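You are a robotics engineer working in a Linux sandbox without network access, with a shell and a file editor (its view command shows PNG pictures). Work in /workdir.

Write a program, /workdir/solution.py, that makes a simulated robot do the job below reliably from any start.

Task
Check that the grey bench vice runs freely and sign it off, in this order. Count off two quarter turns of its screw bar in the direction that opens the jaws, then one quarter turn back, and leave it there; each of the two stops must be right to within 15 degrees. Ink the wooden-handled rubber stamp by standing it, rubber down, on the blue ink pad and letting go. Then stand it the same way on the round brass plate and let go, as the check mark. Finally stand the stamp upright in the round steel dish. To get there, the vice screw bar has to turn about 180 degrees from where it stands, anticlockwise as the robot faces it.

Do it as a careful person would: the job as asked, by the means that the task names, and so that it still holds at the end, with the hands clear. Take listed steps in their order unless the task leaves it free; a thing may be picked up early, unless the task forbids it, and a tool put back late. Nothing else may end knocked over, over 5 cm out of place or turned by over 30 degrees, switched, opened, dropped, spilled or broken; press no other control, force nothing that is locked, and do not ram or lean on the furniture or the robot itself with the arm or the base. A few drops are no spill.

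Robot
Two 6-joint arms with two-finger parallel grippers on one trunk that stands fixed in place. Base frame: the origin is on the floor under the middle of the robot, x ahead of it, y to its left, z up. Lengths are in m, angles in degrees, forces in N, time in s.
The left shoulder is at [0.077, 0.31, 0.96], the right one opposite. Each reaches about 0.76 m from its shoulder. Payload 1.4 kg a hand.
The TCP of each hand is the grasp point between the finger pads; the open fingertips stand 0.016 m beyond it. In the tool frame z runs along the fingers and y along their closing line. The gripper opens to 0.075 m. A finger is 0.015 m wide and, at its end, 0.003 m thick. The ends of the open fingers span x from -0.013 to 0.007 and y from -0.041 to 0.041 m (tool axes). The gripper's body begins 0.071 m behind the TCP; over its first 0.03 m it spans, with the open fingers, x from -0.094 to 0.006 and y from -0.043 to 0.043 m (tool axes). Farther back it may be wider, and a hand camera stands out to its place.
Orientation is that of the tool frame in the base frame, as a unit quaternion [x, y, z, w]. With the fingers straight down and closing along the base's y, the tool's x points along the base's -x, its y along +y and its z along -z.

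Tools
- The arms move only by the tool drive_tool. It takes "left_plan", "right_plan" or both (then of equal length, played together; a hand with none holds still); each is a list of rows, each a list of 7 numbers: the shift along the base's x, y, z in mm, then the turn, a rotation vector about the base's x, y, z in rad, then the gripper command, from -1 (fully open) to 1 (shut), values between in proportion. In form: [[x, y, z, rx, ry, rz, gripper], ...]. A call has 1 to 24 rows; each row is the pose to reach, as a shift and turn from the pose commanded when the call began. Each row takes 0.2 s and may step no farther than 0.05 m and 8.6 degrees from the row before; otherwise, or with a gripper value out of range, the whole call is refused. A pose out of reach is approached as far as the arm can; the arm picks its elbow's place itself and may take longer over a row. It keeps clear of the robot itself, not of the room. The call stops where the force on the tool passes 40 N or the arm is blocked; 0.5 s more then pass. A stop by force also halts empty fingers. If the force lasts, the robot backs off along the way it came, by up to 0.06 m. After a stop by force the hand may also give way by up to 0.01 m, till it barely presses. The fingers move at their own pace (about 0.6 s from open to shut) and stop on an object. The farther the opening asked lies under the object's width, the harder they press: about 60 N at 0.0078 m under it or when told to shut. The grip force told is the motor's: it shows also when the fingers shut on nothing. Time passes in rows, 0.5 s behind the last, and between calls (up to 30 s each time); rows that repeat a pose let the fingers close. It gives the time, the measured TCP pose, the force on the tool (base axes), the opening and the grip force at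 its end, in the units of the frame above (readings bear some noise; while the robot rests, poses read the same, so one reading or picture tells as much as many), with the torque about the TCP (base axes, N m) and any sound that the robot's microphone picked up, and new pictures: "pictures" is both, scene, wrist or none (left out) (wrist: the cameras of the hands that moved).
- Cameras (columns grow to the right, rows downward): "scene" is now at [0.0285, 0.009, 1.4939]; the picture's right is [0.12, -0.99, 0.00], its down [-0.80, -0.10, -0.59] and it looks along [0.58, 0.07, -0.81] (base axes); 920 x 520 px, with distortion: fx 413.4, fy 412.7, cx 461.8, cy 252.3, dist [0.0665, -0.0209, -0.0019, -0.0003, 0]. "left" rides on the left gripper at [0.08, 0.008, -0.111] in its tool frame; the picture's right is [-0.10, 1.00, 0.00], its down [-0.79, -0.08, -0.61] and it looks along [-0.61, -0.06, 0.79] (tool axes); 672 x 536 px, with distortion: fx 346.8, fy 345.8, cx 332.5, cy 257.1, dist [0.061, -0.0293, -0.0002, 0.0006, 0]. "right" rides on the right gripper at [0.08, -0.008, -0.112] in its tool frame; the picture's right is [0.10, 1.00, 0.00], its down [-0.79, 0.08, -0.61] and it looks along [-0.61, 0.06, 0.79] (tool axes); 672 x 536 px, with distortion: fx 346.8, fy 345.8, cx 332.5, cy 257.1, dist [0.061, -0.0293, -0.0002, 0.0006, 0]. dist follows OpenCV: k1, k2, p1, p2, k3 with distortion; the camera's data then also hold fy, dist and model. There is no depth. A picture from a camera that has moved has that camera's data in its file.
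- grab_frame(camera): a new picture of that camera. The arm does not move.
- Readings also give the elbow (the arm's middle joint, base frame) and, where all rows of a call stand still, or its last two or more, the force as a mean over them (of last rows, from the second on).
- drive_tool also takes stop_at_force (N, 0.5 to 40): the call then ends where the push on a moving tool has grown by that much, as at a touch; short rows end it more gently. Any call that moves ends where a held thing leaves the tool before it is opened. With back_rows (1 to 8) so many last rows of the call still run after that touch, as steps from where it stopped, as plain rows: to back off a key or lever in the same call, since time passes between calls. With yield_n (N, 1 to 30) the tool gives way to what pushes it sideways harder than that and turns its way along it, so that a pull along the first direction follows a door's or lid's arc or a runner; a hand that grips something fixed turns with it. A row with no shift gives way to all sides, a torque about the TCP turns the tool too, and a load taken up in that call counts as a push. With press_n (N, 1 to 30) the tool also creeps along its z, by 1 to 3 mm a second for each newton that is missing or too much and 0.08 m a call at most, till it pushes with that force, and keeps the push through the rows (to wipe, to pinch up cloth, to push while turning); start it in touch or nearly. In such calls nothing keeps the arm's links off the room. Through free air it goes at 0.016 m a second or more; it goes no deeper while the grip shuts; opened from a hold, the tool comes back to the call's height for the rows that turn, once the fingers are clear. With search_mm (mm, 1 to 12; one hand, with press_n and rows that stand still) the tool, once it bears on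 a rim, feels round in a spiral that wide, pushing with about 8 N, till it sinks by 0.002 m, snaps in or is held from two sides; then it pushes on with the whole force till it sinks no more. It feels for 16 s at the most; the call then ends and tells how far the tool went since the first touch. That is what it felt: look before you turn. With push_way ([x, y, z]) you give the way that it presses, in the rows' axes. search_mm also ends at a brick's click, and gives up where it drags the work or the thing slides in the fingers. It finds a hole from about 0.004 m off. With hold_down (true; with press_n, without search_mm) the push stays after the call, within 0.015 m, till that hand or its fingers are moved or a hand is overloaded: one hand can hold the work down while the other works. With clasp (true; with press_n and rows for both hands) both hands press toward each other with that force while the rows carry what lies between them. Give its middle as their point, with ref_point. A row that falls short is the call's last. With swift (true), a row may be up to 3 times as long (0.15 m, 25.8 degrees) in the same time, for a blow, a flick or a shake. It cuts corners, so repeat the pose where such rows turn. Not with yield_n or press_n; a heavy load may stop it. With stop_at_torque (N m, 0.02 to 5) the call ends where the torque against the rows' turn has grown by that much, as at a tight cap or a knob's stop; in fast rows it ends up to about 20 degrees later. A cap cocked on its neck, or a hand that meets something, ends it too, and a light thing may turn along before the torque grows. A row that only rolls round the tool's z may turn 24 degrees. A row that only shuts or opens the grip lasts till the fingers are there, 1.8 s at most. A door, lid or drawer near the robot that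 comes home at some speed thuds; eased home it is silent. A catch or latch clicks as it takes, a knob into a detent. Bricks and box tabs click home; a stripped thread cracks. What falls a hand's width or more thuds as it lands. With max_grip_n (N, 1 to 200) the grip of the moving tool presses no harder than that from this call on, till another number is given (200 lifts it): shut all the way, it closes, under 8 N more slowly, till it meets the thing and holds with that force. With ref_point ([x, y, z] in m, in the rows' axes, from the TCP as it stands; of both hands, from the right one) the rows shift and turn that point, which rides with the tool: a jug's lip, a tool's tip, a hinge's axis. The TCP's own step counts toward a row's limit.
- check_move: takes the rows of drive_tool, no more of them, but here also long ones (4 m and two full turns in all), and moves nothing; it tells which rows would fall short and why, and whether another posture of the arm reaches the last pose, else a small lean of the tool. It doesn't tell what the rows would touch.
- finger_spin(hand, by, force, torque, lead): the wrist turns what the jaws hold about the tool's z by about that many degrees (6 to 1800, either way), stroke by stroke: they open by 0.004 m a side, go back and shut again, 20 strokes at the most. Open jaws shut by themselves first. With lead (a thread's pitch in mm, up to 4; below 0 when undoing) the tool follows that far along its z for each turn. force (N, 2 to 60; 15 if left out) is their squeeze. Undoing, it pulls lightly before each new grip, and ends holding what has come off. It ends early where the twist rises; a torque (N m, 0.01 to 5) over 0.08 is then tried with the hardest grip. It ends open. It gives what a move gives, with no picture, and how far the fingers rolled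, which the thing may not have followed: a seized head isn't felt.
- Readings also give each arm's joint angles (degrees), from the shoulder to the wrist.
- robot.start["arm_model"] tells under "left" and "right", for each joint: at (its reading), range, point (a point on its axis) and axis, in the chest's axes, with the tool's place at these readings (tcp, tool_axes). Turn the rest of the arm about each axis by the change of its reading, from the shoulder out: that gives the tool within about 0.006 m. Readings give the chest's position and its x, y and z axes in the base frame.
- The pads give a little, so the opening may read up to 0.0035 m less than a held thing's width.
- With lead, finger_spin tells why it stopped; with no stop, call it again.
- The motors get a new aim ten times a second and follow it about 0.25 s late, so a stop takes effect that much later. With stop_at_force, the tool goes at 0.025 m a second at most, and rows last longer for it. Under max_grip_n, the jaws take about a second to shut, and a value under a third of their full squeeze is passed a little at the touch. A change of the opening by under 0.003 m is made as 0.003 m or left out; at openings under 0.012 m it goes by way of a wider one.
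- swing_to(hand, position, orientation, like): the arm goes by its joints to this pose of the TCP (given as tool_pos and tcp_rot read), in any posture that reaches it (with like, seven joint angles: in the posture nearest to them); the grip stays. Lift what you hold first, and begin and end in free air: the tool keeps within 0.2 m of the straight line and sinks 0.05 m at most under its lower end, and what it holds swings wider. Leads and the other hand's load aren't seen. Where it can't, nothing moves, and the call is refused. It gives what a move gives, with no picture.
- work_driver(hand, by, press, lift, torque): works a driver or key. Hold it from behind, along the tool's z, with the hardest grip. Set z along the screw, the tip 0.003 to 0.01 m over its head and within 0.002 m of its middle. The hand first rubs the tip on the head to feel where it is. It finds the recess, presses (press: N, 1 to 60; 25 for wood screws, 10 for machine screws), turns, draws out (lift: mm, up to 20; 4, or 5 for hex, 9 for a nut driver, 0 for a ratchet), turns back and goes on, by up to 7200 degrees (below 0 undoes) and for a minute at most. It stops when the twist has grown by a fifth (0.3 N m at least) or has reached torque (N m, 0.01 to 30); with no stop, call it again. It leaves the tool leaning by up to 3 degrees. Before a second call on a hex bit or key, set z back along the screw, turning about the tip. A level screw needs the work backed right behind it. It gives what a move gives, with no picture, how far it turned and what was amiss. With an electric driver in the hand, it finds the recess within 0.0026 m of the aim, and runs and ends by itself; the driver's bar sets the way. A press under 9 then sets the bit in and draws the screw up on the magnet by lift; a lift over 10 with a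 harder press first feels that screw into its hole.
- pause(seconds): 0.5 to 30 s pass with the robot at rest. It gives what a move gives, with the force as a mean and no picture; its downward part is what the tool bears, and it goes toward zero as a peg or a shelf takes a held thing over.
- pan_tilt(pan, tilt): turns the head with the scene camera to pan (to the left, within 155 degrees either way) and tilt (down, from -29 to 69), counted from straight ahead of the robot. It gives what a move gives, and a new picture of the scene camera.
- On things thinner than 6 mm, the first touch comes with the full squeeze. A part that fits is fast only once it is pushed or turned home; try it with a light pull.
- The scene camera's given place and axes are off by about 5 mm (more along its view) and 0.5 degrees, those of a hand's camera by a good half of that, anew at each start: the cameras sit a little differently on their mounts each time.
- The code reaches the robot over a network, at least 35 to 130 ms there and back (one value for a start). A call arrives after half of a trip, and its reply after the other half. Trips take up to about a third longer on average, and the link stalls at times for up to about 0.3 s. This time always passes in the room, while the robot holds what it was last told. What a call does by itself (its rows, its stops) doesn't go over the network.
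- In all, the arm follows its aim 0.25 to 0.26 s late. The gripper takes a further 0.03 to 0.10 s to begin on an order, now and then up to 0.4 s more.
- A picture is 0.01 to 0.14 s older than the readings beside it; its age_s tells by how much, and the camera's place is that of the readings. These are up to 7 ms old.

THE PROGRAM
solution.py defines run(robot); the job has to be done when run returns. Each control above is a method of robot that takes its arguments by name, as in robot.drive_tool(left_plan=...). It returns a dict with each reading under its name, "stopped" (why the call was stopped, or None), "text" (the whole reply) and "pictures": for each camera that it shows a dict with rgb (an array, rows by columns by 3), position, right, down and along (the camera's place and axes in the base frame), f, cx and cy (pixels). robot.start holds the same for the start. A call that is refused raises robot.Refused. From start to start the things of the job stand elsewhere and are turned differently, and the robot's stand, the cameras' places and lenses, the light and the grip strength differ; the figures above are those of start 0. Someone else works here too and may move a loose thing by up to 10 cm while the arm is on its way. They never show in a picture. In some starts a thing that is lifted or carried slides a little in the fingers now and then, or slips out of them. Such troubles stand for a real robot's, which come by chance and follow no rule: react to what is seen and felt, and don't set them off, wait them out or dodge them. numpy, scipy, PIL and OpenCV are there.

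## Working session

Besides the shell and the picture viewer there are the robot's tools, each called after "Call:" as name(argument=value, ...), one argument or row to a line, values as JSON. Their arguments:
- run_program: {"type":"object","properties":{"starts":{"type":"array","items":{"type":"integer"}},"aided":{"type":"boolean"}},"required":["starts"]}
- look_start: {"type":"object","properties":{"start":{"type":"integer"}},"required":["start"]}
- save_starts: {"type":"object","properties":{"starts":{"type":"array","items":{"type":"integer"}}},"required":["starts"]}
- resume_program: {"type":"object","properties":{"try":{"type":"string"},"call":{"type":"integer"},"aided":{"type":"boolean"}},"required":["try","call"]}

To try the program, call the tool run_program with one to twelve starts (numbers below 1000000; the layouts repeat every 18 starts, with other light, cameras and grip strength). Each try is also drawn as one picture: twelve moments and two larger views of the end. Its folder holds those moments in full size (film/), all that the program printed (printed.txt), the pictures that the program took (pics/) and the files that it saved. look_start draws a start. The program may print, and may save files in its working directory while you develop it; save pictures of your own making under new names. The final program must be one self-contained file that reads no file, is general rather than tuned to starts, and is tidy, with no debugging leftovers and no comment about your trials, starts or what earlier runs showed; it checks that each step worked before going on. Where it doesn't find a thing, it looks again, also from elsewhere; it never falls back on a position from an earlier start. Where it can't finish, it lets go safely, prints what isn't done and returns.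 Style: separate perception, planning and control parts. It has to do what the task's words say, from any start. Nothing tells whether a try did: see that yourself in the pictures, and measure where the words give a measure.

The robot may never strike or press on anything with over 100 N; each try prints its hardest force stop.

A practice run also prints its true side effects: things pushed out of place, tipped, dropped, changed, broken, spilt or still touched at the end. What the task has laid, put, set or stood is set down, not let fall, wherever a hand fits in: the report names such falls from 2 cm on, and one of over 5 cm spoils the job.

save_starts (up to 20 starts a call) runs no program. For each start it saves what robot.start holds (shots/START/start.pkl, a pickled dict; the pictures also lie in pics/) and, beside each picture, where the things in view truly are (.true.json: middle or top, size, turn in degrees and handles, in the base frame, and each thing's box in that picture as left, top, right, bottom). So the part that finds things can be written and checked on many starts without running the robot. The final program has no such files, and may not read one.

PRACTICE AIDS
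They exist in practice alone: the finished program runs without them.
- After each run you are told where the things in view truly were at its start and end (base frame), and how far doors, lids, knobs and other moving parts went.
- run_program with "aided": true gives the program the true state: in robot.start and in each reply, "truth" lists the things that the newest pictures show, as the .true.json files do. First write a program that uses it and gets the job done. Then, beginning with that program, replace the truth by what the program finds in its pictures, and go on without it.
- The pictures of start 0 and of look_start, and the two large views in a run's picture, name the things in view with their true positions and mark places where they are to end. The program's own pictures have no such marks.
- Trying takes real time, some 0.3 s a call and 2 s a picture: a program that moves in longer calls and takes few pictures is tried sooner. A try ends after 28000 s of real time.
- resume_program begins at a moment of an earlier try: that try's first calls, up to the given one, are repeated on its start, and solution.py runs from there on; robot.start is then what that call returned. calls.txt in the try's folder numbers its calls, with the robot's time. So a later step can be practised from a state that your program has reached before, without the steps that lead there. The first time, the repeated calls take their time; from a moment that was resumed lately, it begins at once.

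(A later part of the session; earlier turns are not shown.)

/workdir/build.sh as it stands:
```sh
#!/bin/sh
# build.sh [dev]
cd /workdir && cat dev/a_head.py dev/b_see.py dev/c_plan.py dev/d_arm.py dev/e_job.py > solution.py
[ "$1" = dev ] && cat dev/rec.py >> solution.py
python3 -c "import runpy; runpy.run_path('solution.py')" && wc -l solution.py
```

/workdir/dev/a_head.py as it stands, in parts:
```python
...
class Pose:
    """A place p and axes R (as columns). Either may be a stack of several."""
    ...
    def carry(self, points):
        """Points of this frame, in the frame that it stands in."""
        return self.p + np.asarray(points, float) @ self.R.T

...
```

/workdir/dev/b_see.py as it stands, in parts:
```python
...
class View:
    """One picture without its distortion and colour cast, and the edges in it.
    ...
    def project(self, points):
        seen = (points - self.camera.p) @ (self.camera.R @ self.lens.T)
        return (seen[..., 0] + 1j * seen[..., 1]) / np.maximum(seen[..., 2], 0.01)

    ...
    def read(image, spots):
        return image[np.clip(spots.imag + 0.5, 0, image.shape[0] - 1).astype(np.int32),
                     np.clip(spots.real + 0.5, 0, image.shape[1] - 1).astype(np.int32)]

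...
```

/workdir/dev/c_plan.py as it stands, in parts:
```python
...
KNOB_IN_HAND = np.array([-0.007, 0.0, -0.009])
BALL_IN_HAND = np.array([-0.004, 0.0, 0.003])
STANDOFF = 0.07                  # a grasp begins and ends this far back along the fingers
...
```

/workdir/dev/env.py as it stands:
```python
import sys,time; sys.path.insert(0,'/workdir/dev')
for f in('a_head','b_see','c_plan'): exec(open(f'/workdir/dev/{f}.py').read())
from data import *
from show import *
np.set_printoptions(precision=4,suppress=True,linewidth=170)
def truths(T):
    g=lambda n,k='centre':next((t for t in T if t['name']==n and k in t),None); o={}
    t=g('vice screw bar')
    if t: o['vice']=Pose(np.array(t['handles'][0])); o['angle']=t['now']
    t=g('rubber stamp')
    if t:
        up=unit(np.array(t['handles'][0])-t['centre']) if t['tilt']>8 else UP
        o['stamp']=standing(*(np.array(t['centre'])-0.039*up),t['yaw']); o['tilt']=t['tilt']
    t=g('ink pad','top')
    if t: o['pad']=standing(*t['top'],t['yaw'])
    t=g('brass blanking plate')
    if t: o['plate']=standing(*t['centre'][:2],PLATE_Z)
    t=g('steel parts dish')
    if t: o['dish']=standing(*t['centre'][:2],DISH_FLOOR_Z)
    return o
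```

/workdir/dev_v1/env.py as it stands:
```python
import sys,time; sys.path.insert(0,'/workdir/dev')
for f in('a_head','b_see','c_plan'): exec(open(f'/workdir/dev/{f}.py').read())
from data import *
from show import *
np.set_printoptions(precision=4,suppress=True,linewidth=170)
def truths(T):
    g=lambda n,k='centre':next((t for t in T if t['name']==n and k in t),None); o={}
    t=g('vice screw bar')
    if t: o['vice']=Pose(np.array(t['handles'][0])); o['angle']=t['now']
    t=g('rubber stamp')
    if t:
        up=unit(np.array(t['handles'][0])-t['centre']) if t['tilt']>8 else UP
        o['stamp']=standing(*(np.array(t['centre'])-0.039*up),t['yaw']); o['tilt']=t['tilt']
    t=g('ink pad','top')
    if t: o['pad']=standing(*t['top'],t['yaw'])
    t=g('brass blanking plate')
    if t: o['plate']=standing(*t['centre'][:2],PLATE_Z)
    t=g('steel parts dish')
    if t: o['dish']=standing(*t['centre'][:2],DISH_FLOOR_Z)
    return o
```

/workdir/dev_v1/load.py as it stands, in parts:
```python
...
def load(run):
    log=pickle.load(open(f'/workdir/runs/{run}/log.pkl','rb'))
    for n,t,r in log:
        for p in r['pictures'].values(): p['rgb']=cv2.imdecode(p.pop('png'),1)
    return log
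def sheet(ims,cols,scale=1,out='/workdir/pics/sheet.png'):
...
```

Call:
run_program(
  starts=[14,17],
  aided=true,
)

```text
start 14: the program ran to its end; ended at 276 s after 146 calls; force stops 0; side effects: none; picture: runs/013_start14/film.png
truly, at the start (base frame, m): vice screw bar middle [0.375, 0.26, 0.896], turned to 0.0 degrees (shut 0.0, open 200.0); rubber stamp middle [0.662, -0.05, 0.889], turned -50.0 degrees; ink pad top [0.642, 0.076, 0.864], turned 48.0 degrees; brass blanking plate middle [0.497, -0.078, 0.854], turned 177.0 degrees; steel parts dish middle [0.569, -0.239, 0.871], turned -9.0 degrees; vice jaw middle [0.45, 0.26, 0.92], slid to 0.0 (shut 0.0, open 0.08); pipe stub middle [0.765, -0.29, 0.913], turned -90.0 degrees; pipe stub middle [0.765, -0.33, 0.913], turned -105.0 degrees; pipe stand middle [0.765, -0.35, 0.867], turned -90.0 degrees; pipe stub middle [0.765, -0.37, 0.913], turned -120.0 degrees; pipe stub middle [0.765, -0.41, 0.913], turned -135.0 degrees; stop end middle [0.763, -0.503, 0.873], turned -90.0 degrees; blue test piece middle [0.8, -0.16, 0.921], turned -50.0 degrees; stop end middle [0.766, -0.541, 0.873], turned -50.0 degrees; stop end tray middle [0.765, -0.56, 0.858], turned -88.0 degrees
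truly, at the end (base frame, m): vice screw bar middle [0.373, 0.26, 0.896], turned to 91.2 degrees (shut 0.0, open 200.0); rubber stamp middle [0.57, -0.24, 0.903], turned 21.0 degrees; ink pad top [0.642, 0.076, 0.864], turned 48.0 degrees; brass blanking plate middle [0.497, -0.078, 0.854], turned 177.0 degrees; steel parts dish middle [0.569, -0.239, 0.871], turned -9.0 degrees; vice jaw middle [0.448, 0.26, 0.92], slid to 0.0015 (shut 0.0, open 0.08)
truly, parts that move: vice screw bar turns from 0 (shut) to 200 (open) degrees: 0 at the start, 0 to 179.6 on the way, 91.2 at the end; vice jaw slides from 0 (shut) to 80 (open) mm: 0 at the start, 0 to 3 on the way, 1.5 at the end; kitchen scale tare button slides from 0 (shut) to 2 (open) mm: -0 at the start, -0 to -0 on the way, -0 at the end; outlet valve turns from 0 (shut) to 90 (open) degrees: 0 at the start, 0 to 0 on the way, 0 at the end
Taking the screw bar anew: stopped in row 4 (left hand): the held thing left the tool; the commanded pose is now the measured one.
The vice is checked and signed off.

start 17: the program ran to its end; ended at 245 s after 121 calls; force stops 0; side effects: none; picture: runs/013_start17/film.png
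truly, at the start (base frame, m): vice screw bar middle [0.325, 0.21, 0.896], turned to 0.0 degrees (shut 0.0, open 200.0); rubber stamp middle [0.612, -0.06, 0.889], turned -174.0 degrees; ink pad top [0.431, 0.017, 0.864], turned -64.0 degrees; brass blanking plate middle [0.449, -0.152, 0.854], turned 57.0 degrees; steel parts dish middle [0.576, -0.331, 0.871], turned 92.0 degrees; vice jaw middle [0.4, 0.21, 0.92], slid to 0.0 (shut 0.0, open 0.08); pipe stub middle [0.715, -0.34, 0.913], turned -90.0 degrees; pipe stub middle [0.715, -0.38, 0.913], turned -105.0 degrees; ink pad middle [0.464, 0.033, 0.858], turned -64.0 degrees; pipe stand middle [0.715, -0.4, 0.867], turned -90.0 degrees; pipe stub middle [0.715, -0.42, 0.913], turned -120.0 degrees; pipe stub middle [0.715, -0.46, 0.913], turned -135.0 degrees; blue test piece middle [0.75, -0.21, 0.921], turned -50.0 degrees; steel tray middle [0.75, -0.15, 0.862], turned -92.0 degrees; red test piece middle [0.75, -0.15, 0.921], turned -70.0 degrees; stop end middle [0.713, -0.553, 0.873], turned -90.0 degrees
truly, at the end (base frame, m): vice screw bar middle [0.323, 0.21, 0.896], turned to 92.0 degrees (shut 0.0, open 200.0); rubber stamp middle [0.577, -0.334, 0.903], turned 119.0 degrees; ink pad top [0.431, 0.017, 0.864], turned -64.0 degrees; brass blanking plate middle [0.449, -0.152, 0.854], turned 57.0 degrees; steel parts dish middle [0.576, -0.331, 0.871], turned 92.0 degrees; vice jaw middle [0.398, 0.21, 0.92], slid to 0.0015 (shut 0.0, open 0.08)
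truly, parts that move: vice screw bar turns from 0 (shut) to 200 (open) degrees: 0 at the start, 0 to 183.8 on the way, 92 at the end; vice jaw slides from 0 (shut) to 80 (open) mm: 0 at the start, 0 to 3.1 on the way, 1.5 at the end; kitchen scale tare button slides from 0 (shut) to 2 (open) mm: -0 at the start, -0 to -0 on the way, -0 at the end; crimper power switch turns from 0 (shut) to 60 (open) degrees: 0 at the start, 0 to 0 on the way, 0 at the end
Taking the screw bar anew: stopped in row 6 (left hand): the held thing left the tool; the commanded pose is now the measured one.
The vice is checked and signed off.
```

```bash
cd /workdir && cat runs/013_start14/trace.txt | sed 's/TRUE//; s/stand_stamp.//; s/set_down.//; s/, /,/g' | cut -c1-190; grep -v survey runs/013_start17/trace.txt | sed 's/TRUE//; s/stand_stamp.//; s/set_down.//; s/, /,/g' | cut -c1-190
```

```text
#5 t8.7 work_vice.survey  bar 0.0 | vice 0.60 0.370,0.261 | angle 80>1.7 lead 0.26 | vice 0.66 0.370,0.260 | angle 80>0.9 lead 0.26 | angle 2>1.3 lead 0.27
#8 t19.0 approach.sight.look  bar 0.0 | angle 1>1.6 lead 0.35 | felt[-4  2  2] | gap 12.2 | lead 92:82 r76 x-5 g10.1
  STOP 14 turn_to.stroke.lead stopped in row 4 (left hand): the held thing left the tool; the commanded pose is now the measured one
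#18 t45.9 turn_to.sight.look  bar 95.1 | angle 93>94.9 lead 0.32 | felt[-2  0  0] | gap 12.2 | lead 181:180 r77 x0 g12.2
#26 t68.2 turn_to.sight.look  bar 179.6 | angle 180>179.1 lead 0.44 | felt[ 2 -1 -3] | gap 12.2 | lead 91:97 r76 x1 g12.4 | lead 86:91 r75 x2 g12.4
#38 t93.8 turn_to.sight.look  bar 91.2 | angle 91>90.1 lead 0.30 | felt[0 2 2]
#41 t104.6 survey  [0.662,-0.05,0.889] yaw -50.0 tilt 0 z 0.85 | pad 0.92 0.635,0.075 y48 | plate 0.83 0.493,-0.077 | dish 0.77 0.565,-0.238 | stamp 0.86 0.649,-0.048 y133
  plan right tilt 55 head 15 to 0.535,0.020 yaw -162 final False
#44 t114.1 pick_up.seen.look  [0.662,-0.05,0.889] yaw -50.0 tilt 0 z 0.85 | stamp 0.72 d[10,2,16] r[1,-2,-2] | stamp 0.72 d[0,0,0] r[1,-2,-2]
#47 t118.1 pick_up.seen.look  [0.662,-0.05,0.889] yaw -50.0 tilt 0 z 0.85 | stamp 0.67 d[1,0,-3] r[0,0,-2] | gap 28.3
#54 t129.5 sight.look  [0.538,0.003,0.933] yaw 16.0 tilt 3 z 0.892 | stamp 0.66 d[4,-1,0] r[0,0,0]
#59 t134.6 sight.look  [0.532,0.008,0.905] yaw 18.0 tilt 4 z 0.864 | stamp 0.67 d[0,0,0] r[0,0,-1] | miss[1,1,5]
#67 t149.8 survey  [0.531,0.01,0.889] yaw 17.0 tilt 0 z 0.85 | pad 0.92 0.635,0.075 y48 | plate 0.83 0.493,-0.077 | dish 0.77 0.565,-0.238 | stamp 0.87 0.519,0.011 y17
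  plan left tilt 50 head -40 to 0.635,0.075 yaw 47 final True
#70 t157.3 pick_up.seen.look  [0.531,0.01,0.889] yaw 17.0 tilt 0 z 0.85 | stamp 0.66 d[1,3,0] r[0,1,0]
#74 t162.2 pick_up.seen.look  [0.531,0.01,0.889] yaw 17.0 tilt 0 z 0.85 | stamp 0.59 d[1,-1,1] r[0,0,0] | gap 29.7
#80 t171.3 sight.look  [0.638,0.074,0.929] yaw 47.0 tilt 1 z 0.89 | stamp 0.63 d[0,0,0] r[0,0,0] | pad 0.80 d[3,4,0] r[-1,0,2]
#82 t174.2 sight.look  [0.64,0.076,0.917] yaw 47.0 tilt 1 z 0.877 | stamp 0.61 d[0,0,0] r[0,1,0] | pad 0.83 d[1,0,0] r[0,0,0] | miss[1,0,2]
#89 t187.5 survey  [0.642,0.077,0.903] yaw 47.0 tilt 0 z 0.864 | pad 0.77 0.634,0.075 y50 | plate 0.83 0.493,-0.077 | dish 0.77 0.565,-0.238 | stamp 0.88 0.642,0.078 y40
#90 t189.9 survey  [0.642,0.077,0.903] yaw 47.0 tilt 0 z 0.864 | pad 0.78 0.634,0.075 y50 | plate 0.83 0.493,-0.077 | dish 0.77 0.565,-0.238 | stamp 0.88 0.642,0.078 y40
  plan left tilt 50 head -15 to 0.493,-0.077 yaw 25 final True
#93 t198.0 pick_up.seen.look  [0.642,0.077,0.903] yaw 47.0 tilt 0 z 0.864 | stamp 0.57 d[0,4,1] r[-1,1,2]
#96 t202.1 pick_up.seen.look  [0.642,0.077,0.903] yaw 47.0 tilt 0 z 0.864 | stamp 0.60 d[2,-1,0] r[1,2,1] | gap 29.2
#106 t214.1 sight.look  [0.497,-0.079,0.931] yaw 29.0 tilt 0 z 0.892 | stamp 0.50 d[1,0,1] r[0,0,1] | plate 0.85 d[1,2,2] r[-1,1,0]
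#112 t220.1 sight.look  [0.495,-0.081,0.906] yaw 29.0 tilt 0 z 0.867 | stamp 0.49 d[1,-1,0] r[-1,0,1] | plate 0.74 d[2,1,0] r[0,0,0] | miss[1,0,2]
#119 t233.5 survey  [0.497,-0.079,0.898] yaw 29.0 tilt 0 z 0.859 | pad 0.92 0.635,0.075 y48 | plate 0.74 0.493,-0.077 | dish 0.78 0.565,-0.238 | stamp 0.90 0.492,-0.078 y26
#120 t235.7 survey  [0.497,-0.079,0.898] yaw 29.0 tilt 0 z 0.859 | pad 0.92 0.635,0.075 y48 | plate 0.75 0.493,-0.077 | dish 0.78 0.565,-0.238 | stamp 0.91 0.492,-0.078 y26
  plan right tilt 30 head 20 to 0.565,-0.238 yaw 21 final True
#123 t242.5 pick_up.seen.look  [0.497,-0.079,0.898] yaw 29.0 tilt 0 z 0.859 | stamp 0.60 d[12,4,10] r[1,-1,2] | stamp 0.61 d[1,0,0] r[1,-1,2]
#126 t247.2 pick_up.seen.look  [0.497,-0.079,0.898] yaw 29.0 tilt 0 z 0.859 | stamp 0.58 d[-1,0,-3] r[0,-1,0] | gap 28.8
#136 t259.0 sight.look  [0.559,-0.239,0.968] yaw 21.0 tilt 3 z 0.928 | stamp 0.53 d[0,-1,1] r[2,0,1] | dish 0.83 d[15,-1,1] r[0,-1,0]
#140 t264.8 sight.look  [0.572,-0.242,0.917] yaw 22.0 tilt 3 z 0.877 | stamp 0.50 d[0,0,0] r[0,0,0] | dish 0.85 d[-2,0,-1] r[0,-1,0]
#146 t275.5 survey  [0.57,-0.24,0.903] yaw 21.0 tilt 0 z 0.864 | pad 0.92 0.635,0.075 y48 | plate 0.83 0.493,-0.077 | dish 0.74 0.564,-0.238 | stamp 0.81 0.573,-0.242 y19
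#8 t20.8 approach.sight.look  bar 0.0 | angle 0>1.5 lead 0.47 | felt[-2 -3  4] | gap 12.5 | lead 91:82 r78 x-4 g11.3
  STOP 14 turn_to.stroke.lead stopped in row 6 (left hand): the held thing left the tool; the commanded pose is now the measured one
#18 t48.9 turn_to.sight.look  bar 115.4 | angle 110>115.9 lead 0.30 | felt[-4 -7  3] | gap 12.1 | lead 181:176 r74 x3 g12.5 | lead 185:181 r74 x3 g12.5
#28 t73.1 turn_to.sight.look  bar 183.8 | angle 181>183.0 lead 0.45 | felt[-2 -5  2] | gap 12.1 | lead 91:95 r78 x4 g12.5 | lead 87:91 r78 x4 g12.5
#39 t98.4 turn_to.sight.look  bar 92.0 | angle 91>92.2 lead 0.22 | felt[-4 -5  3]
  plan right tilt 50 head 50 to 0.422,0.021 yaw -60 final True
#45 t119.4 pick_up.seen.look  [0.612,-0.06,0.889] yaw -174.0 tilt 0 z 0.85 | stamp 0.73 d[15,-1,3] r[-1,-2,1] | stamp 0.73 d[0,0,0] r[-1,-2,1]
#47 t122.9 pick_up.seen.look  [0.612,-0.06,0.889] yaw -174.0 tilt 0 z 0.85 | stamp 0.66 d[0,3,-1] r[-1,0,0] | gap 28.5
#57 t137.9 sight.look  [0.421,0.018,0.928] yaw 119.0 tilt 2 z 0.888 | stamp 0.64 d[1,1,0] r[0,0,0] | pad 0.84 d[8,3,7] r[0,0,-3]
#59 t140.9 sight.look  [0.425,0.022,0.916] yaw 119.0 tilt 2 z 0.875 | stamp 0.65 d[0,0,0] r[0,0,-1] | pad 0.85 d[1,-1,0] r[0,-1,-1]
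  plan right tilt 30 head 35 to 0.440,-0.146 yaw 123 final True
#69 t165.8 pick_up.seen.look  [0.428,0.019,0.903] yaw 120.0 tilt 0 z 0.864 | stamp 0.63 d[12,0,5] r[0,-1,-1]
#73 t170.8 pick_up.seen.look  [0.428,0.019,0.903] yaw 120.0 tilt 0 z 0.864 | stamp 0.57 d[-1,2,-2] r[0,-1,-2] | gap 28.9
#81 t181.0 sight.look  [0.433,-0.145,0.939] yaw 122.0 tilt 1 z 0.899 | stamp 0.59 d[-1,0,1] r[1,-1,0] | plate 0.86 d[17,-5,-1] r[-1,0,0] | plate 0.85 d[0,0,0] r[-1,0,0]
#85 t185.9 sight.look  [0.452,-0.153,0.913] yaw 122.0 tilt 1 z 0.873 | stamp 0.58 d[-1,0,0] r[0,0,0] | plate 0.83 d[-2,0,-3] r[0,-1,0] | miss[3,0,3]
  plan right tilt 35 head 10 to 0.565,-0.323 yaw 119 final True
#96 t208.4 pick_up.seen.look  [0.454,-0.153,0.898] yaw 122.0 tilt 0 z 0.859 | stamp 0.61 d[15,-7,5] r[-1,-1,-2] | stamp 0.61 d[0,0,0] r[-1,-1,-2]
#99 t213.5 pick_up.seen.look  [0.454,-0.153,0.898] yaw 122.0 tilt 0 z 0.859 | stamp 0.55 d[-1,1,-3] r[0,-1,-1] | gap 28.9
#107 t225.0 sight.look  [0.561,-0.321,0.968] yaw 119.0 tilt 1 z 0.929 | stamp 0.51 d[0,0,-1] r[0,0,0] | dish 0.84 d[16,-12,1] r[-3,0,0] | dish 0.84 d[0,0,0] r[-3,0,0]
#114 t233.3 sight.look  [0.578,-0.334,0.914] yaw 119.0 tilt 1 z 0.875 | stamp 0.51 d[0,0,0] r[0,-1,0] | dish 0.84 d[-1,2,-1] r[0,-1,0]
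```

```bash
cd /workdir && cat dev/show.py dev/load.py | head -40; python3 - <<'E'
exec(open('/workdir/dev/env.py').read())
ims=[]
for run,idx in(('009_start14',(12,13,21,22,23,31)),('009_start17',(12,13,14))):
    log=load(run)
    for i in idx:
        r=log[i][2]; p=r['pictures']['left']; v=View(p); P=Pose(np.array(r['left_tool_pos']),Rotation.from_quat(r['left_tcp_rot']).as_matrix())
        s=v.project(P.carry(BALL_IN_HAND)); x,y=int(s.real),int(s.imag)
        im=np.ascontiguousarray(p['rgb'][y-70:y+70,x-90:x+90]); im=cv2.resize(im,None,fx=2.2,fy=2.2,interpolation=cv2.INTER_CUBIC); cv2.circle(im,(198,154),3,(255,0,0),-1); ims.append((f'{run} #{i}',im))
sheet(ims,3,1.0)
E
```

```text
import numpy as np, cv2
def draw(view,pic,items,crop=None,zoom=1):
    lens=view.lens; im=cv2.undistort(pic['rgb'],lens,np.array(pic['dist'],float))
    x0,y0,x1,y1=crop or (0,0,im.shape[1],im.shape[0])
    x0=int(np.clip(x0,0,im.shape[1]-(x1-x0))); y0=int(np.clip(y0,0,im.shape[0]-(y1-y0))); 
    if crop: x1=x0+crop[2]-crop[0]; y1=y0+crop[3]-crop[1]
    im=cv2.resize(im[y0:y1,x0:x1],None,fx=zoom,fy=zoom,interpolation=cv2.INTER_CUBIC)
    for shapes,pose,col in items:
        for s in shapes:
            p,n=s.outline(view,pose,5/zoom); uv=view.project(pose.carry(p))
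            for q in uv:
                if abs(q)<5000: cv2.circle(im,(int((q.real-x0+.5)*zoom*8-4),int((q.imag-y0+.5)*zoom*8-4)),6,col,-1,cv2.LINE_AA,3)
    if pic['rgb'].shape[0]==536 and im.shape[:2]!=(536,672): im=np.ascontiguousarray(im[::-1,::-1])
    return im
def around(view,P,w,h):
    q=view.project(np.asarray(P)); return (int(q.real)-w//2,int(q.imag)-h//2,int(q.real)+w//2,int(q.imag)+h//2)
import pickle, cv2, numpy as np
def load(run):
    log=pickle.load(open(f'/workdir/runs/{run}/log.pkl','rb'))
    for n,t,r in log:
        for p in r['pictures'].values(): p['rgb']=cv2.imdecode(p.pop('png'),1)
    return log
def sheet(ims,cols,scale=1,out='/workdir/pics/sheet.png'):
    L=[]
    for tag,im in ims:
        if im.shape[:2]==(536,672): im=im[::-1,::-1]
        im=cv2.resize(np.ascontiguousarray(im[...,::-1]),None,fx=scale,fy=scale,interpolation=cv2.INTER_AREA if scale<1 else cv2.INTER_CUBIC)
        cv2.putText(im,tag,(4,14),0,0.45,(0,255,0),1); L.append(im)
    H=max(i.shape[0] for i in L); W=max(i.shape[1] for i in L)
    g=np.zeros((H*((len(L)+cols-1)//cols),W*cols,3),np.uint8)
    for k,i in enumerate(L): g[k//cols*H:k//cols*H+i.shape[0],k%cols*W:k%cols*W+i.shape[1]]=i
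    cv2.imwrite(out,g)
```

View /workdir/pics/sheet.png

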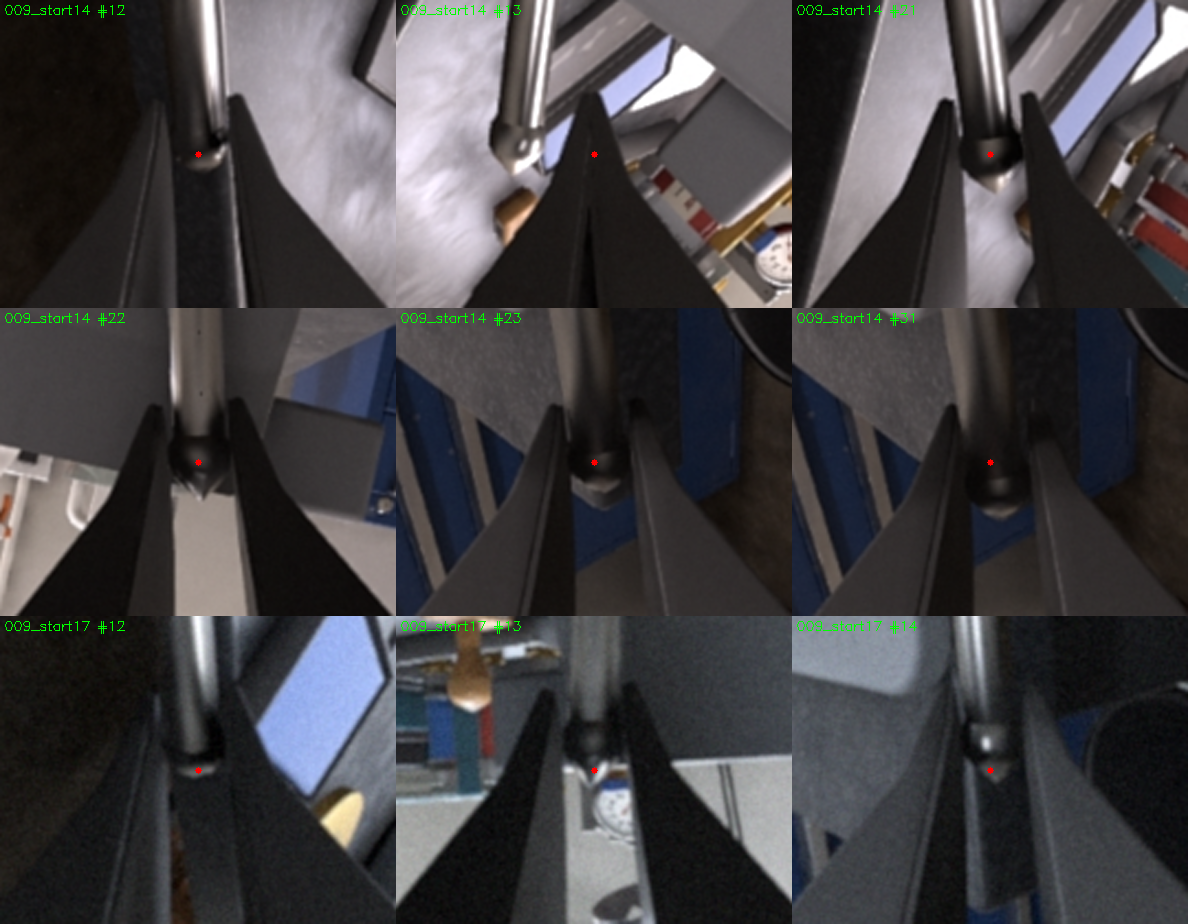

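```bash
cd /workdir && sed -i 's/BALL_IN_HAND = np.array(\[-0.004, 0.0, 0.003\])/BALL_IN_HAND = np.array([-0.003, 0.0, -0.002])/' dev/c_plan.py && ./build.sh dev && python3 dev/t23.py | cut -c1-100
```

```text
1175 solution.py
shot0 [0.3736 0.2593] left tilt 52 head 0 room 10 look [(6, 31, -53), (6, 25, 0), (6, 22, 53)] lines
shot1 [0.3235 0.1573] left tilt 40 head 0 room 12 look [(6, 41, -53), (6, 25, 0), (6, 9, 53)] lines 
shot2 [0.3795 0.2147] left tilt 52 head -10 room 11 look [(6, 42, -53), (6, 34, 0), (6, 26, 53)] lin
shot5 [0.4167 0.3069] left tilt 52 head 0 room 21 look [(6, 42, -53), (6, 44, 0), (6, 43, 53)] lines
shot7 [0.3114 0.2089] left tilt 40 head 0 room 10 look [(6, 20, -53), (5, 7, 0), (2, 9, -6)] lines [
shot7 [0.3193 0.2073] left tilt 40 head 0 room 11 look [(6, 23, -53), (6, 10, 0), (4, 6, 23)] lines 
shot7 [0.3251 0.2152] left tilt 52 head -25 room 9 look [(6, 23, -53), (6, 10, 0), (4, 7, 23)] lines
shot7 [0.3298 0.2067] left tilt 52 head -25 room 10 look [(6, 27, -53), (6, 14, 0), (4, 10, 23)] lin
left [0.0819 0.0107] [0.0958 0.0121]
right [0.0714 0.0062] [0.091  0.0063]
```

Call:
run_program(
  starts=[19,21,24,28,29,31,33,34],
  aided=true,
)

```text
start 19: the program ran to its end; ended at 258 s after 134 calls; force stops 0; side effects: none; picture: runs/014_start19/film.png
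truly, at the start (base frame, m): vice screw bar middle [0.325, 0.16, 0.896], turned to 0.0 degrees (shut 0.0, open 200.0); rubber stamp middle [0.621, -0.193, 0.889], turned 84.0 degrees; ink pad top [0.547, 0.006, 0.864], turned 110.0 degrees; brass blanking plate middle [0.48, -0.168, 0.854], turned -161.0 degrees; steel parts dish middle [0.471, -0.353, 0.871], turned 65.0 degrees; vice jaw middle [0.4, 0.16, 0.92], slid to 0.0 (shut 0.0, open 0.08); ink pad middle [0.513, -0.007, 0.858], turned 110.0 degrees; kitchen scale tare button middle [0.704, 0.075, 0.869], slid to -0.0 (shut 0.0, open 0.002); pipe stub middle [0.715, -0.39, 0.913], turned -90.0 degrees; kitchen scale middle [0.79, 0.13, 0.859], turned -90.0 degrees; pipe stub middle [0.715, -0.43, 0.913], turned -105.0 degrees; pipe stand middle [0.715, -0.45, 0.867], turned -90.0 degrees; pipe stub middle [0.715, -0.47, 0.913], turned -120.0 degrees; blue test piece middle [0.75, -0.26, 0.921], turned -50.0 degrees
truly, at the end (base frame, m): vice screw bar middle [0.323, 0.16, 0.896], turned to 86.6 degrees (shut 0.0, open 200.0); rubber stamp middle [0.473, -0.356, 0.903], turned 110.0 degrees; ink pad top [0.547, 0.006, 0.864], turned 110.0 degrees; brass blanking plate middle [0.48, -0.168, 0.854], turned -161.0 degrees; steel parts dish middle [0.471, -0.353, 0.871], turned 65.0 degrees; vice jaw middle [0.398, 0.16, 0.92], slid to 0.0014 (shut 0.0, open 0.08)
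truly, parts that move: vice screw bar turns from 0 (shut) to 200 (open) degrees: 0 at the start, 0 to 178.4 on the way, 86.6 at the end; vice jaw slides from 0 (shut) to 80 (open) mm: 0 at the start, 0 to 3 on the way, 1.4 at the end; kitchen scale tare button slides from 0 (shut) to 2 (open) mm: -0 at the start, -0 to -0 on the way, -0 at the end
The vice is checked and signed off.

start 21: the program ran to its end; ended at 215 s after 113 calls; force stops 0; side effects: none; picture: runs/014_start21/film.png
truly, at the start (base frame, m): vice screw bar middle [0.325, 0.16, 0.896], turned to 0.0 degrees (shut 0.0, open 200.0); rubber stamp middle [0.608, -0.16, 0.889], turned -152.0 degrees; ink pad top [0.485, 0.011, 0.864], turned -81.0 degrees; brass blanking plate middle [0.486, -0.157, 0.854], turned -117.0 degrees; steel parts dish middle [0.489, -0.361, 0.871], turned 110.0 degrees; vice jaw middle [0.4, 0.16, 0.92], slid to 0.0 (shut 0.0, open 0.08); ink pad middle [0.521, 0.017, 0.858], turned -81.0 degrees; kitchen scale tare button middle [0.704, 0.075, 0.869], slid to -0.0 (shut 0.0, open 0.002); pipe stub middle [0.715, -0.39, 0.913], turned -90.0 degrees; kitchen scale middle [0.79, 0.13, 0.859], turned -90.0 degrees; pipe stub middle [0.715, -0.43, 0.913], turned -105.0 degrees; pipe stand middle [0.715, -0.45, 0.867], turned -90.0 degrees; pipe stub middle [0.715, -0.47, 0.913], turned -120.0 degrees; blue test piece middle [0.75, -0.26, 0.921], turned -50.0 degrees
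truly, at the end (base frame, m): vice screw bar middle [0.323, 0.16, 0.896], turned to 95.0 degrees (shut 0.0, open 200.0); rubber stamp middle [0.487, -0.361, 0.903], turned -105.0 degrees; ink pad top [0.485, 0.011, 0.864], turned -81.0 degrees; brass blanking plate middle [0.486, -0.157, 0.854], turned -117.0 degrees; steel parts dish middle [0.489, -0.361, 0.871], turned 110.0 degrees; vice jaw middle [0.398, 0.16, 0.92], slid to 0.0016 (shut 0.0, open 0.08)
truly, parts that move: vice screw bar turns from 0 (shut) to 200 (open) degrees: 0 at the start, 0 to 174.2 on the way, 95 at the end; vice jaw slides from 0 (shut) to 80 (open) mm: 0 at the start, 0 to 2.9 on the way, 1.6 at the end; kitchen scale tare button slides from 0 (shut) to 2 (open) mm: -0 at the start, -0 to -0 on the way, -0 at the end
The vice is checked and signed off.

start 24: the program ran to its end; ended at 211 s after 108 calls; force stops 0; side effects: none; picture: runs/014_start24/film.png
truly, at the start (base frame, m): vice screw bar middle [0.375, 0.21, 0.896], turned to 0.0 degrees (shut 0.0, open 200.0); rubber stamp middle [0.671, -0.166, 0.889], turned 61.0 degrees; ink pad top [0.521, 0.02, 0.864], turned -89.0 degrees; brass blanking plate middle [0.556, -0.125, 0.854], turned 0.0 degrees; steel parts dish middle [0.624, -0.394, 0.871], turned -151.0 degrees; vice jaw middle [0.45, 0.21, 0.92], slid to 0.0 (shut 0.0, open 0.08); ink pad middle [0.557, 0.021, 0.858], turned -89.0 degrees; pipe stub middle [0.765, -0.34, 0.913], turned -90.0 degrees; pipe stub middle [0.765, -0.38, 0.913], turned -105.0 degrees; pipe stand middle [0.765, -0.4, 0.867], turned -90.0 degrees; pipe stub middle [0.765, -0.42, 0.913], turned -120.0 degrees; pipe stub middle [0.765, -0.46,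 0.913], turned -135.0 degrees; blue test piece middle [0.8, -0.21, 0.921], turned -50.0 degrees; steel tray middle [0.8, -0.15, 0.862], turned -92.0 degrees; red test piece middle [0.8, -0.15, 0.921], turned -70.0 degrees; stop end middle [0.763, -0.553, 0.873], turned -90.0 degrees
truly, at the end (base frame, m): vice screw bar middle [0.373, 0.21, 0.896], turned to 92.4 degrees (shut 0.0, open 200.0); rubber stamp middle [0.627, -0.393, 0.903], turned 96.0 degrees; ink pad top [0.521, 0.02, 0.864], turned -89.0 degrees; brass blanking plate middle [0.556, -0.125, 0.854], turned 0.0 degrees; steel parts dish middle [0.624, -0.394, 0.871], turned -151.0 degrees; vice jaw middle [0.448, 0.21, 0.92], slid to 0.0015 (shut 0.0, open 0.08)
truly, parts that move: vice screw bar turns from 0 (shut) to 200 (open) degrees: 0 at the start, 0 to 180.7 on the way, 92.4 at the end; vice jaw slides from 0 (shut) to 80 (open) mm: 0 at the start, 0 to 3 on the way, 1.5 at the end; kitchen scale tare button slides from 0 (shut) to 2 (open) mm: -0 at the start, -0 to -0 on the way, -0 at the end; crimper power switch turns from 0 (shut) to 60 (open) degrees: 0 at the start, 0 to 0 on the way, 0 at the end
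The vice is checked and signed off.

start 28: the program ran to its end; ended at 203 s after 103 calls; force stops 0; side effects: none; picture: runs/014_start28/film.png
truly, at the start (base frame, m): vice screw bar middle [0.325, 0.21, 0.896], turned to 0.0 degrees (shut 0.0, open 200.0); rubber stamp middle [0.632, -0.049, 0.889], turned 79.0 degrees; ink pad top [0.498, 0.054, 0.864], turned -89.0 degrees; brass blanking plate middle [0.475, -0.116, 0.854], turned -108.0 degrees; steel parts dish middle [0.489, -0.305, 0.871], turned -27.0 degrees; vice jaw middle [0.4, 0.21, 0.92], slid to 0.0 (shut 0.0, open 0.08); ink pad middle [0.534, 0.055, 0.858], turned -89.0 degrees; pipe stub middle [0.715, -0.34, 0.913], turned -90.0 degrees; pipe stub middle [0.715, -0.38, 0.913], turned -105.0 degrees; pipe stand middle [0.715, -0.4, 0.867], turned -90.0 degrees; pipe stub middle [0.715, -0.42, 0.913], turned -120.0 degrees; kitchen scale tare button middle [0.704, 0.125, 0.869], slid to -0.0 (shut 0.0, open 0.002); pipe stub middle [0.715, -0.46, 0.913], turned -135.0 degrees
truly, at the end (base frame, m): vice screw bar middle [0.323, 0.21, 0.896], turned to 92.5 degrees (shut 0.0, open 200.0); rubber stamp middle [0.489, -0.307, 0.903], turned 80.0 degrees; ink pad top [0.498, 0.054, 0.864], turned -89.0 degrees; brass blanking plate middle [0.475, -0.116, 0.854], turned -108.0 degrees; steel parts dish middle [0.489, -0.305, 0.871], turned -27.0 degrees; vice jaw middle [0.398, 0.21, 0.92], slid to 0.0015 (shut 0.0, open 0.08)
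truly, parts that move: vice screw bar turns from 0 (shut) to 200 (open) degrees: 0 at the start, 0 to 179.6 on the way, 92.5 at the end; vice jaw slides from 0 (shut) to 80 (open) mm: 0 at the start, 0 to 3 on the way, 1.5 at the end; kitchen scale tare button slides from 0 (shut) to 2 (open) mm: -0 at the start, -0 to -0 on the way, -0 at the end; outlet valve turns from 0 (shut) to 90 (open) degrees: 0 at the start, 0 to 0 on the way, 0 at the end
The vice is checked and signed off.

start 29: the program ran to its end; ended at 217 s after 114 calls; force stops 0; side effects: none; picture: runs/014_start29/film.png
truly, at the start (base frame, m): vice screw bar middle [0.325, 0.21, 0.896], turned to 0.0 degrees (shut 0.0, open 200.0); rubber stamp middle [0.589, -0.136, 0.889], turned 90.0 degrees; ink pad top [0.512, 0.047, 0.864], turned -65.0 degrees; brass blanking plate middle [0.499, -0.105, 0.854], turned 180.0 degrees; steel parts dish middle [0.554, -0.384, 0.871], turned 174.0 degrees; vice jaw middle [0.4, 0.21, 0.92], slid to 0.0 (shut 0.0, open 0.08); pipe stub middle [0.715, -0.34, 0.913], turned -90.0 degrees; pipe stub middle [0.715, -0.38, 0.913], turned -105.0 degrees; pipe stand middle [0.715, -0.4, 0.867], turned -90.0 degrees; pipe stub middle [0.715, -0.42, 0.913], turned -120.0 degrees; pipe stub middle [0.715, -0.46, 0.913], turned -135.0 degrees; blue test piece middle [0.75, -0.21, 0.921], turned -50.0 degrees; ink pad middle [0.545, 0.062, 0.858], turned -65.0 degrees; steel tray middle [0.75, -0.15, 0.862], turned -92.0 degrees; red test piece middle [0.75, -0.15, 0.921], turned -70.0 degrees; stop end middle [0.713, -0.553, 0.873], turned -90.0 degrees
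truly, at the end (base frame, m): vice screw bar middle [0.323, 0.21, 0.896], turned to 92.4 degrees (shut 0.0, open 200.0); rubber stamp middle [0.559, -0.382, 0.903], turned 112.0 degrees; ink pad top [0.512, 0.047, 0.864], turned -65.0 degrees; brass blanking plate middle [0.499, -0.105, 0.854], turned 180.0 degrees; steel parts dish middle [0.554, -0.384, 0.871], turned 174.0 degrees; vice jaw middle [0.398, 0.21, 0.92], slid to 0.0015 (shut 0.0, open 0.08)
truly, parts that move: vice screw bar turns from 0 (shut) to 200 (open) degrees: 0 at the start, 0 to 178.7 on the way, 92.4 at the end; vice jaw slides from 0 (shut) to 80 (open) mm: 0 at the start, 0 to 3 on the way, 1.5 at the end; kitchen scale tare button slides from 0 (shut) to 2 (open) mm: -0 at the start, -0 to -0 on the way, -0 at the end; crimper power switch turns from 0 (shut) to 60 (open) degrees: 0 at the start, 0 to 0 on the way, 0 at the end
The vice is checked and signed off.

start 31: the program ran to its end; ended at 239 s after 122 calls; force stops 0; side effects: none; picture: runs/014_start31/film.png
truly, at the start (base frame, m): vice screw bar middle [0.325, 0.21, 0.896], turned to 0.0 degrees (shut 0.0, open 200.0); rubber stamp middle [0.616, -0.096, 0.889], turned -72.0 degrees; ink pad top [0.488, 0.023, 0.864], turned -61.0 degrees; brass blanking plate middle [0.503, -0.113, 0.854], turned -92.0 degrees; steel parts dish middle [0.503, -0.294, 0.871], turned 74.0 degrees; vice jaw middle [0.4, 0.21, 0.92], slid to 0.0 (shut 0.0, open 0.08); pipe stub middle [0.715, -0.34, 0.913], turned -90.0 degrees; pipe stub middle [0.715, -0.38, 0.913], turned -105.0 degrees; pipe stand middle [0.715, -0.4, 0.867], turned -90.0 degrees; pipe stub middle [0.715, -0.42, 0.913], turned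 -120.0 degrees; ink pad middle [0.52, 0.04, 0.858], turned -61.0 degrees; pipe stub middle [0.715, -0.46, 0.913], turned -135.0 degrees; blue test piece middle [0.75, -0.21, 0.921], turned -50.0 degrees; steel tray middle [0.75, -0.15, 0.862], turned -92.0 degrees; red test piece middle [0.75, -0.15, 0.921], turned -70.0 degrees; stop end middle [0.713, -0.553, 0.873], turned -90.0 degrees
truly, at the end (base frame, m): vice screw bar middle [0.323, 0.21, 0.896], turned to 90.7 degrees (shut 0.0, open 200.0); rubber stamp middle [0.505, -0.293, 0.903], turned -74.0 degrees; ink pad top [0.488, 0.023, 0.864], turned -61.0 degrees; brass blanking plate middle [0.503, -0.113, 0.854], turned -92.0 degrees; steel parts dish middle [0.503, -0.294, 0.871], turned 74.0 degrees; vice jaw middle [0.398, 0.21, 0.92], slid to 0.0015 (shut 0.0, open 0.08)
truly, parts that move: vice screw bar turns from 0 (shut) to 200 (open) degrees: 0 at the start, 0 to 177 on the way, 90.7 at the end; vice jaw slides from 0 (shut) to 80 (open) mm: 0 at the start, 0 to 2.9 on the way, 1.5 at the end; kitchen scale tare button slides from 0 (shut) to 2 (open) mm: -0 at the start, -0 to -0 on the way, -0 at the end
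The vice is checked and signed off.

start 33: the program ran to its end; ended at 202 s after 103 calls; force stops 0; side effects: none; picture: runs/014_start33/film.png
truly, at the start (base frame, m): vice screw bar middle [0.325, 0.21, 0.896], turned to 0.0 degrees (shut 0.0, open 200.0); rubber stamp middle [0.62, -0.084, 0.889], turned 64.0 degrees; ink pad top [0.539, 0.005, 0.864], turned 87.0 degrees; brass blanking plate middle [0.487, -0.137, 0.854], turned 93.0 degrees; steel parts dish middle [0.52, -0.321, 0.871], turned 135.0 degrees; vice jaw middle [0.4, 0.21, 0.92], slid to 0.0 (shut 0.0, open 0.08); pipe stub middle [0.715, -0.34, 0.913], turned -90.0 degrees; pipe stub middle [0.715, -0.38, 0.913], turned -105.0 degrees; pipe stand middle [0.715, -0.4, 0.867], turned -90.0 degrees; ink pad middle [0.503, 0.007, 0.858], turned 87.0 degrees; pipe stub middle [0.715, -0.42, 0.913], turned -120.0 degrees; pipe stub middle [0.715, -0.46, 0.913], turned -135.0 degrees; blue test piece middle [0.75, -0.21, 0.921], turned -50.0 degrees; steel tray middle [0.75, -0.15, 0.862], turned -92.0 degrees; red test piece middle [0.75, -0.15, 0.921], turned -70.0 degrees; stop end middle [0.713, -0.553, 0.873], turned -90.0 degrees
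truly, at the end (base frame, m): vice screw bar middle [0.323, 0.21, 0.896], turned to 84.5 degrees (shut 0.0, open 200.0); rubber stamp middle [0.523, -0.322, 0.903], turned 81.0 degrees; ink pad top [0.539, 0.005, 0.864], turned 87.0 degrees; brass blanking plate middle [0.487, -0.137, 0.854], turned 93.0 degrees; steel parts dish middle [0.52, -0.321, 0.871], turned 135.0 degrees; vice jaw middle [0.398, 0.21, 0.92], slid to 0.0014 (shut 0.0, open 0.08)
truly, parts that move: vice screw bar turns from 0 (shut) to 200 (open) degrees: 0 at the start, 0 to 180.8 on the way, 84.5 at the end; vice jaw slides from 0 (shut) to 80 (open) mm: 0 at the start, 0 to 3 on the way, 1.4 at the end; kitchen scale tare button slides from 0 (shut) to 2 (open) mm: -0 at the start, -0 to -0 on the way, -0 at the end
The vice is checked and signed off.

start 34: the program ran to its end; ended at 199 s after 99 calls; force stops 0; side effects: none; picture: runs/014_start34/film.png
truly, at the start (base frame, m): vice screw bar middle [0.325, 0.21, 0.896], turned to 0.0 degrees (shut 0.0, open 200.0); rubber stamp middle [0.583, -0.124, 0.889], turned 77.0 degrees; ink pad top [0.48, 0.025, 0.864], turned -75.0 degrees; brass blanking plate middle [0.46, -0.12, 0.854], turned -90.0 degrees; steel parts dish middle [0.478, -0.273, 0.871], turned 166.0 degrees; vice jaw middle [0.4, 0.21, 0.92], slid to 0.0 (shut 0.0, open 0.08); ink pad middle [0.515, 0.034, 0.858], turned -75.0 degrees; pipe stub middle [0.715, -0.34, 0.913], turned -90.0 degrees; pipe stub middle [0.715, -0.38, 0.913], turned -105.0 degrees; pipe stand middle [0.715, -0.4, 0.867], turned -90.0 degrees; pipe stub middle [0.715, -0.42, 0.913], turned -120.0 degrees; kitchen scale tare button middle [0.704,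 0.125, 0.869], slid to -0.0 (shut 0.0, open 0.002); pipe stub middle [0.715, -0.46, 0.913], turned -135.0 degrees
truly, at the end (base frame, m): vice screw bar middle [0.323, 0.21, 0.896], turned to 93.7 degrees (shut 0.0, open 200.0); rubber stamp middle [0.479, -0.271, 0.903], turned 103.0 degrees; ink pad top [0.48, 0.025, 0.864], turned -75.0 degrees; brass blanking plate middle [0.46, -0.12, 0.854], turned -90.0 degrees; steel parts dish middle [0.478, -0.273, 0.871], turned 166.0 degrees; vice jaw middle [0.398, 0.21, 0.92], slid to 0.0016 (shut 0.0, open 0.08)
truly, parts that move: vice screw bar turns from 0 (shut) to 200 (open) degrees: 0 at the start, 0 to 186 on the way, 93.7 at the end; vice jaw slides from 0 (shut) to 80 (open) mm: 0 at the start, 0 to 3.1 on the way, 1.6 at the end; kitchen scale tare button slides from 0 (shut) to 2 (open) mm: -0 at the start, -0 to -0 on the way, -0 at the end
The vice is checked and signed off.
```

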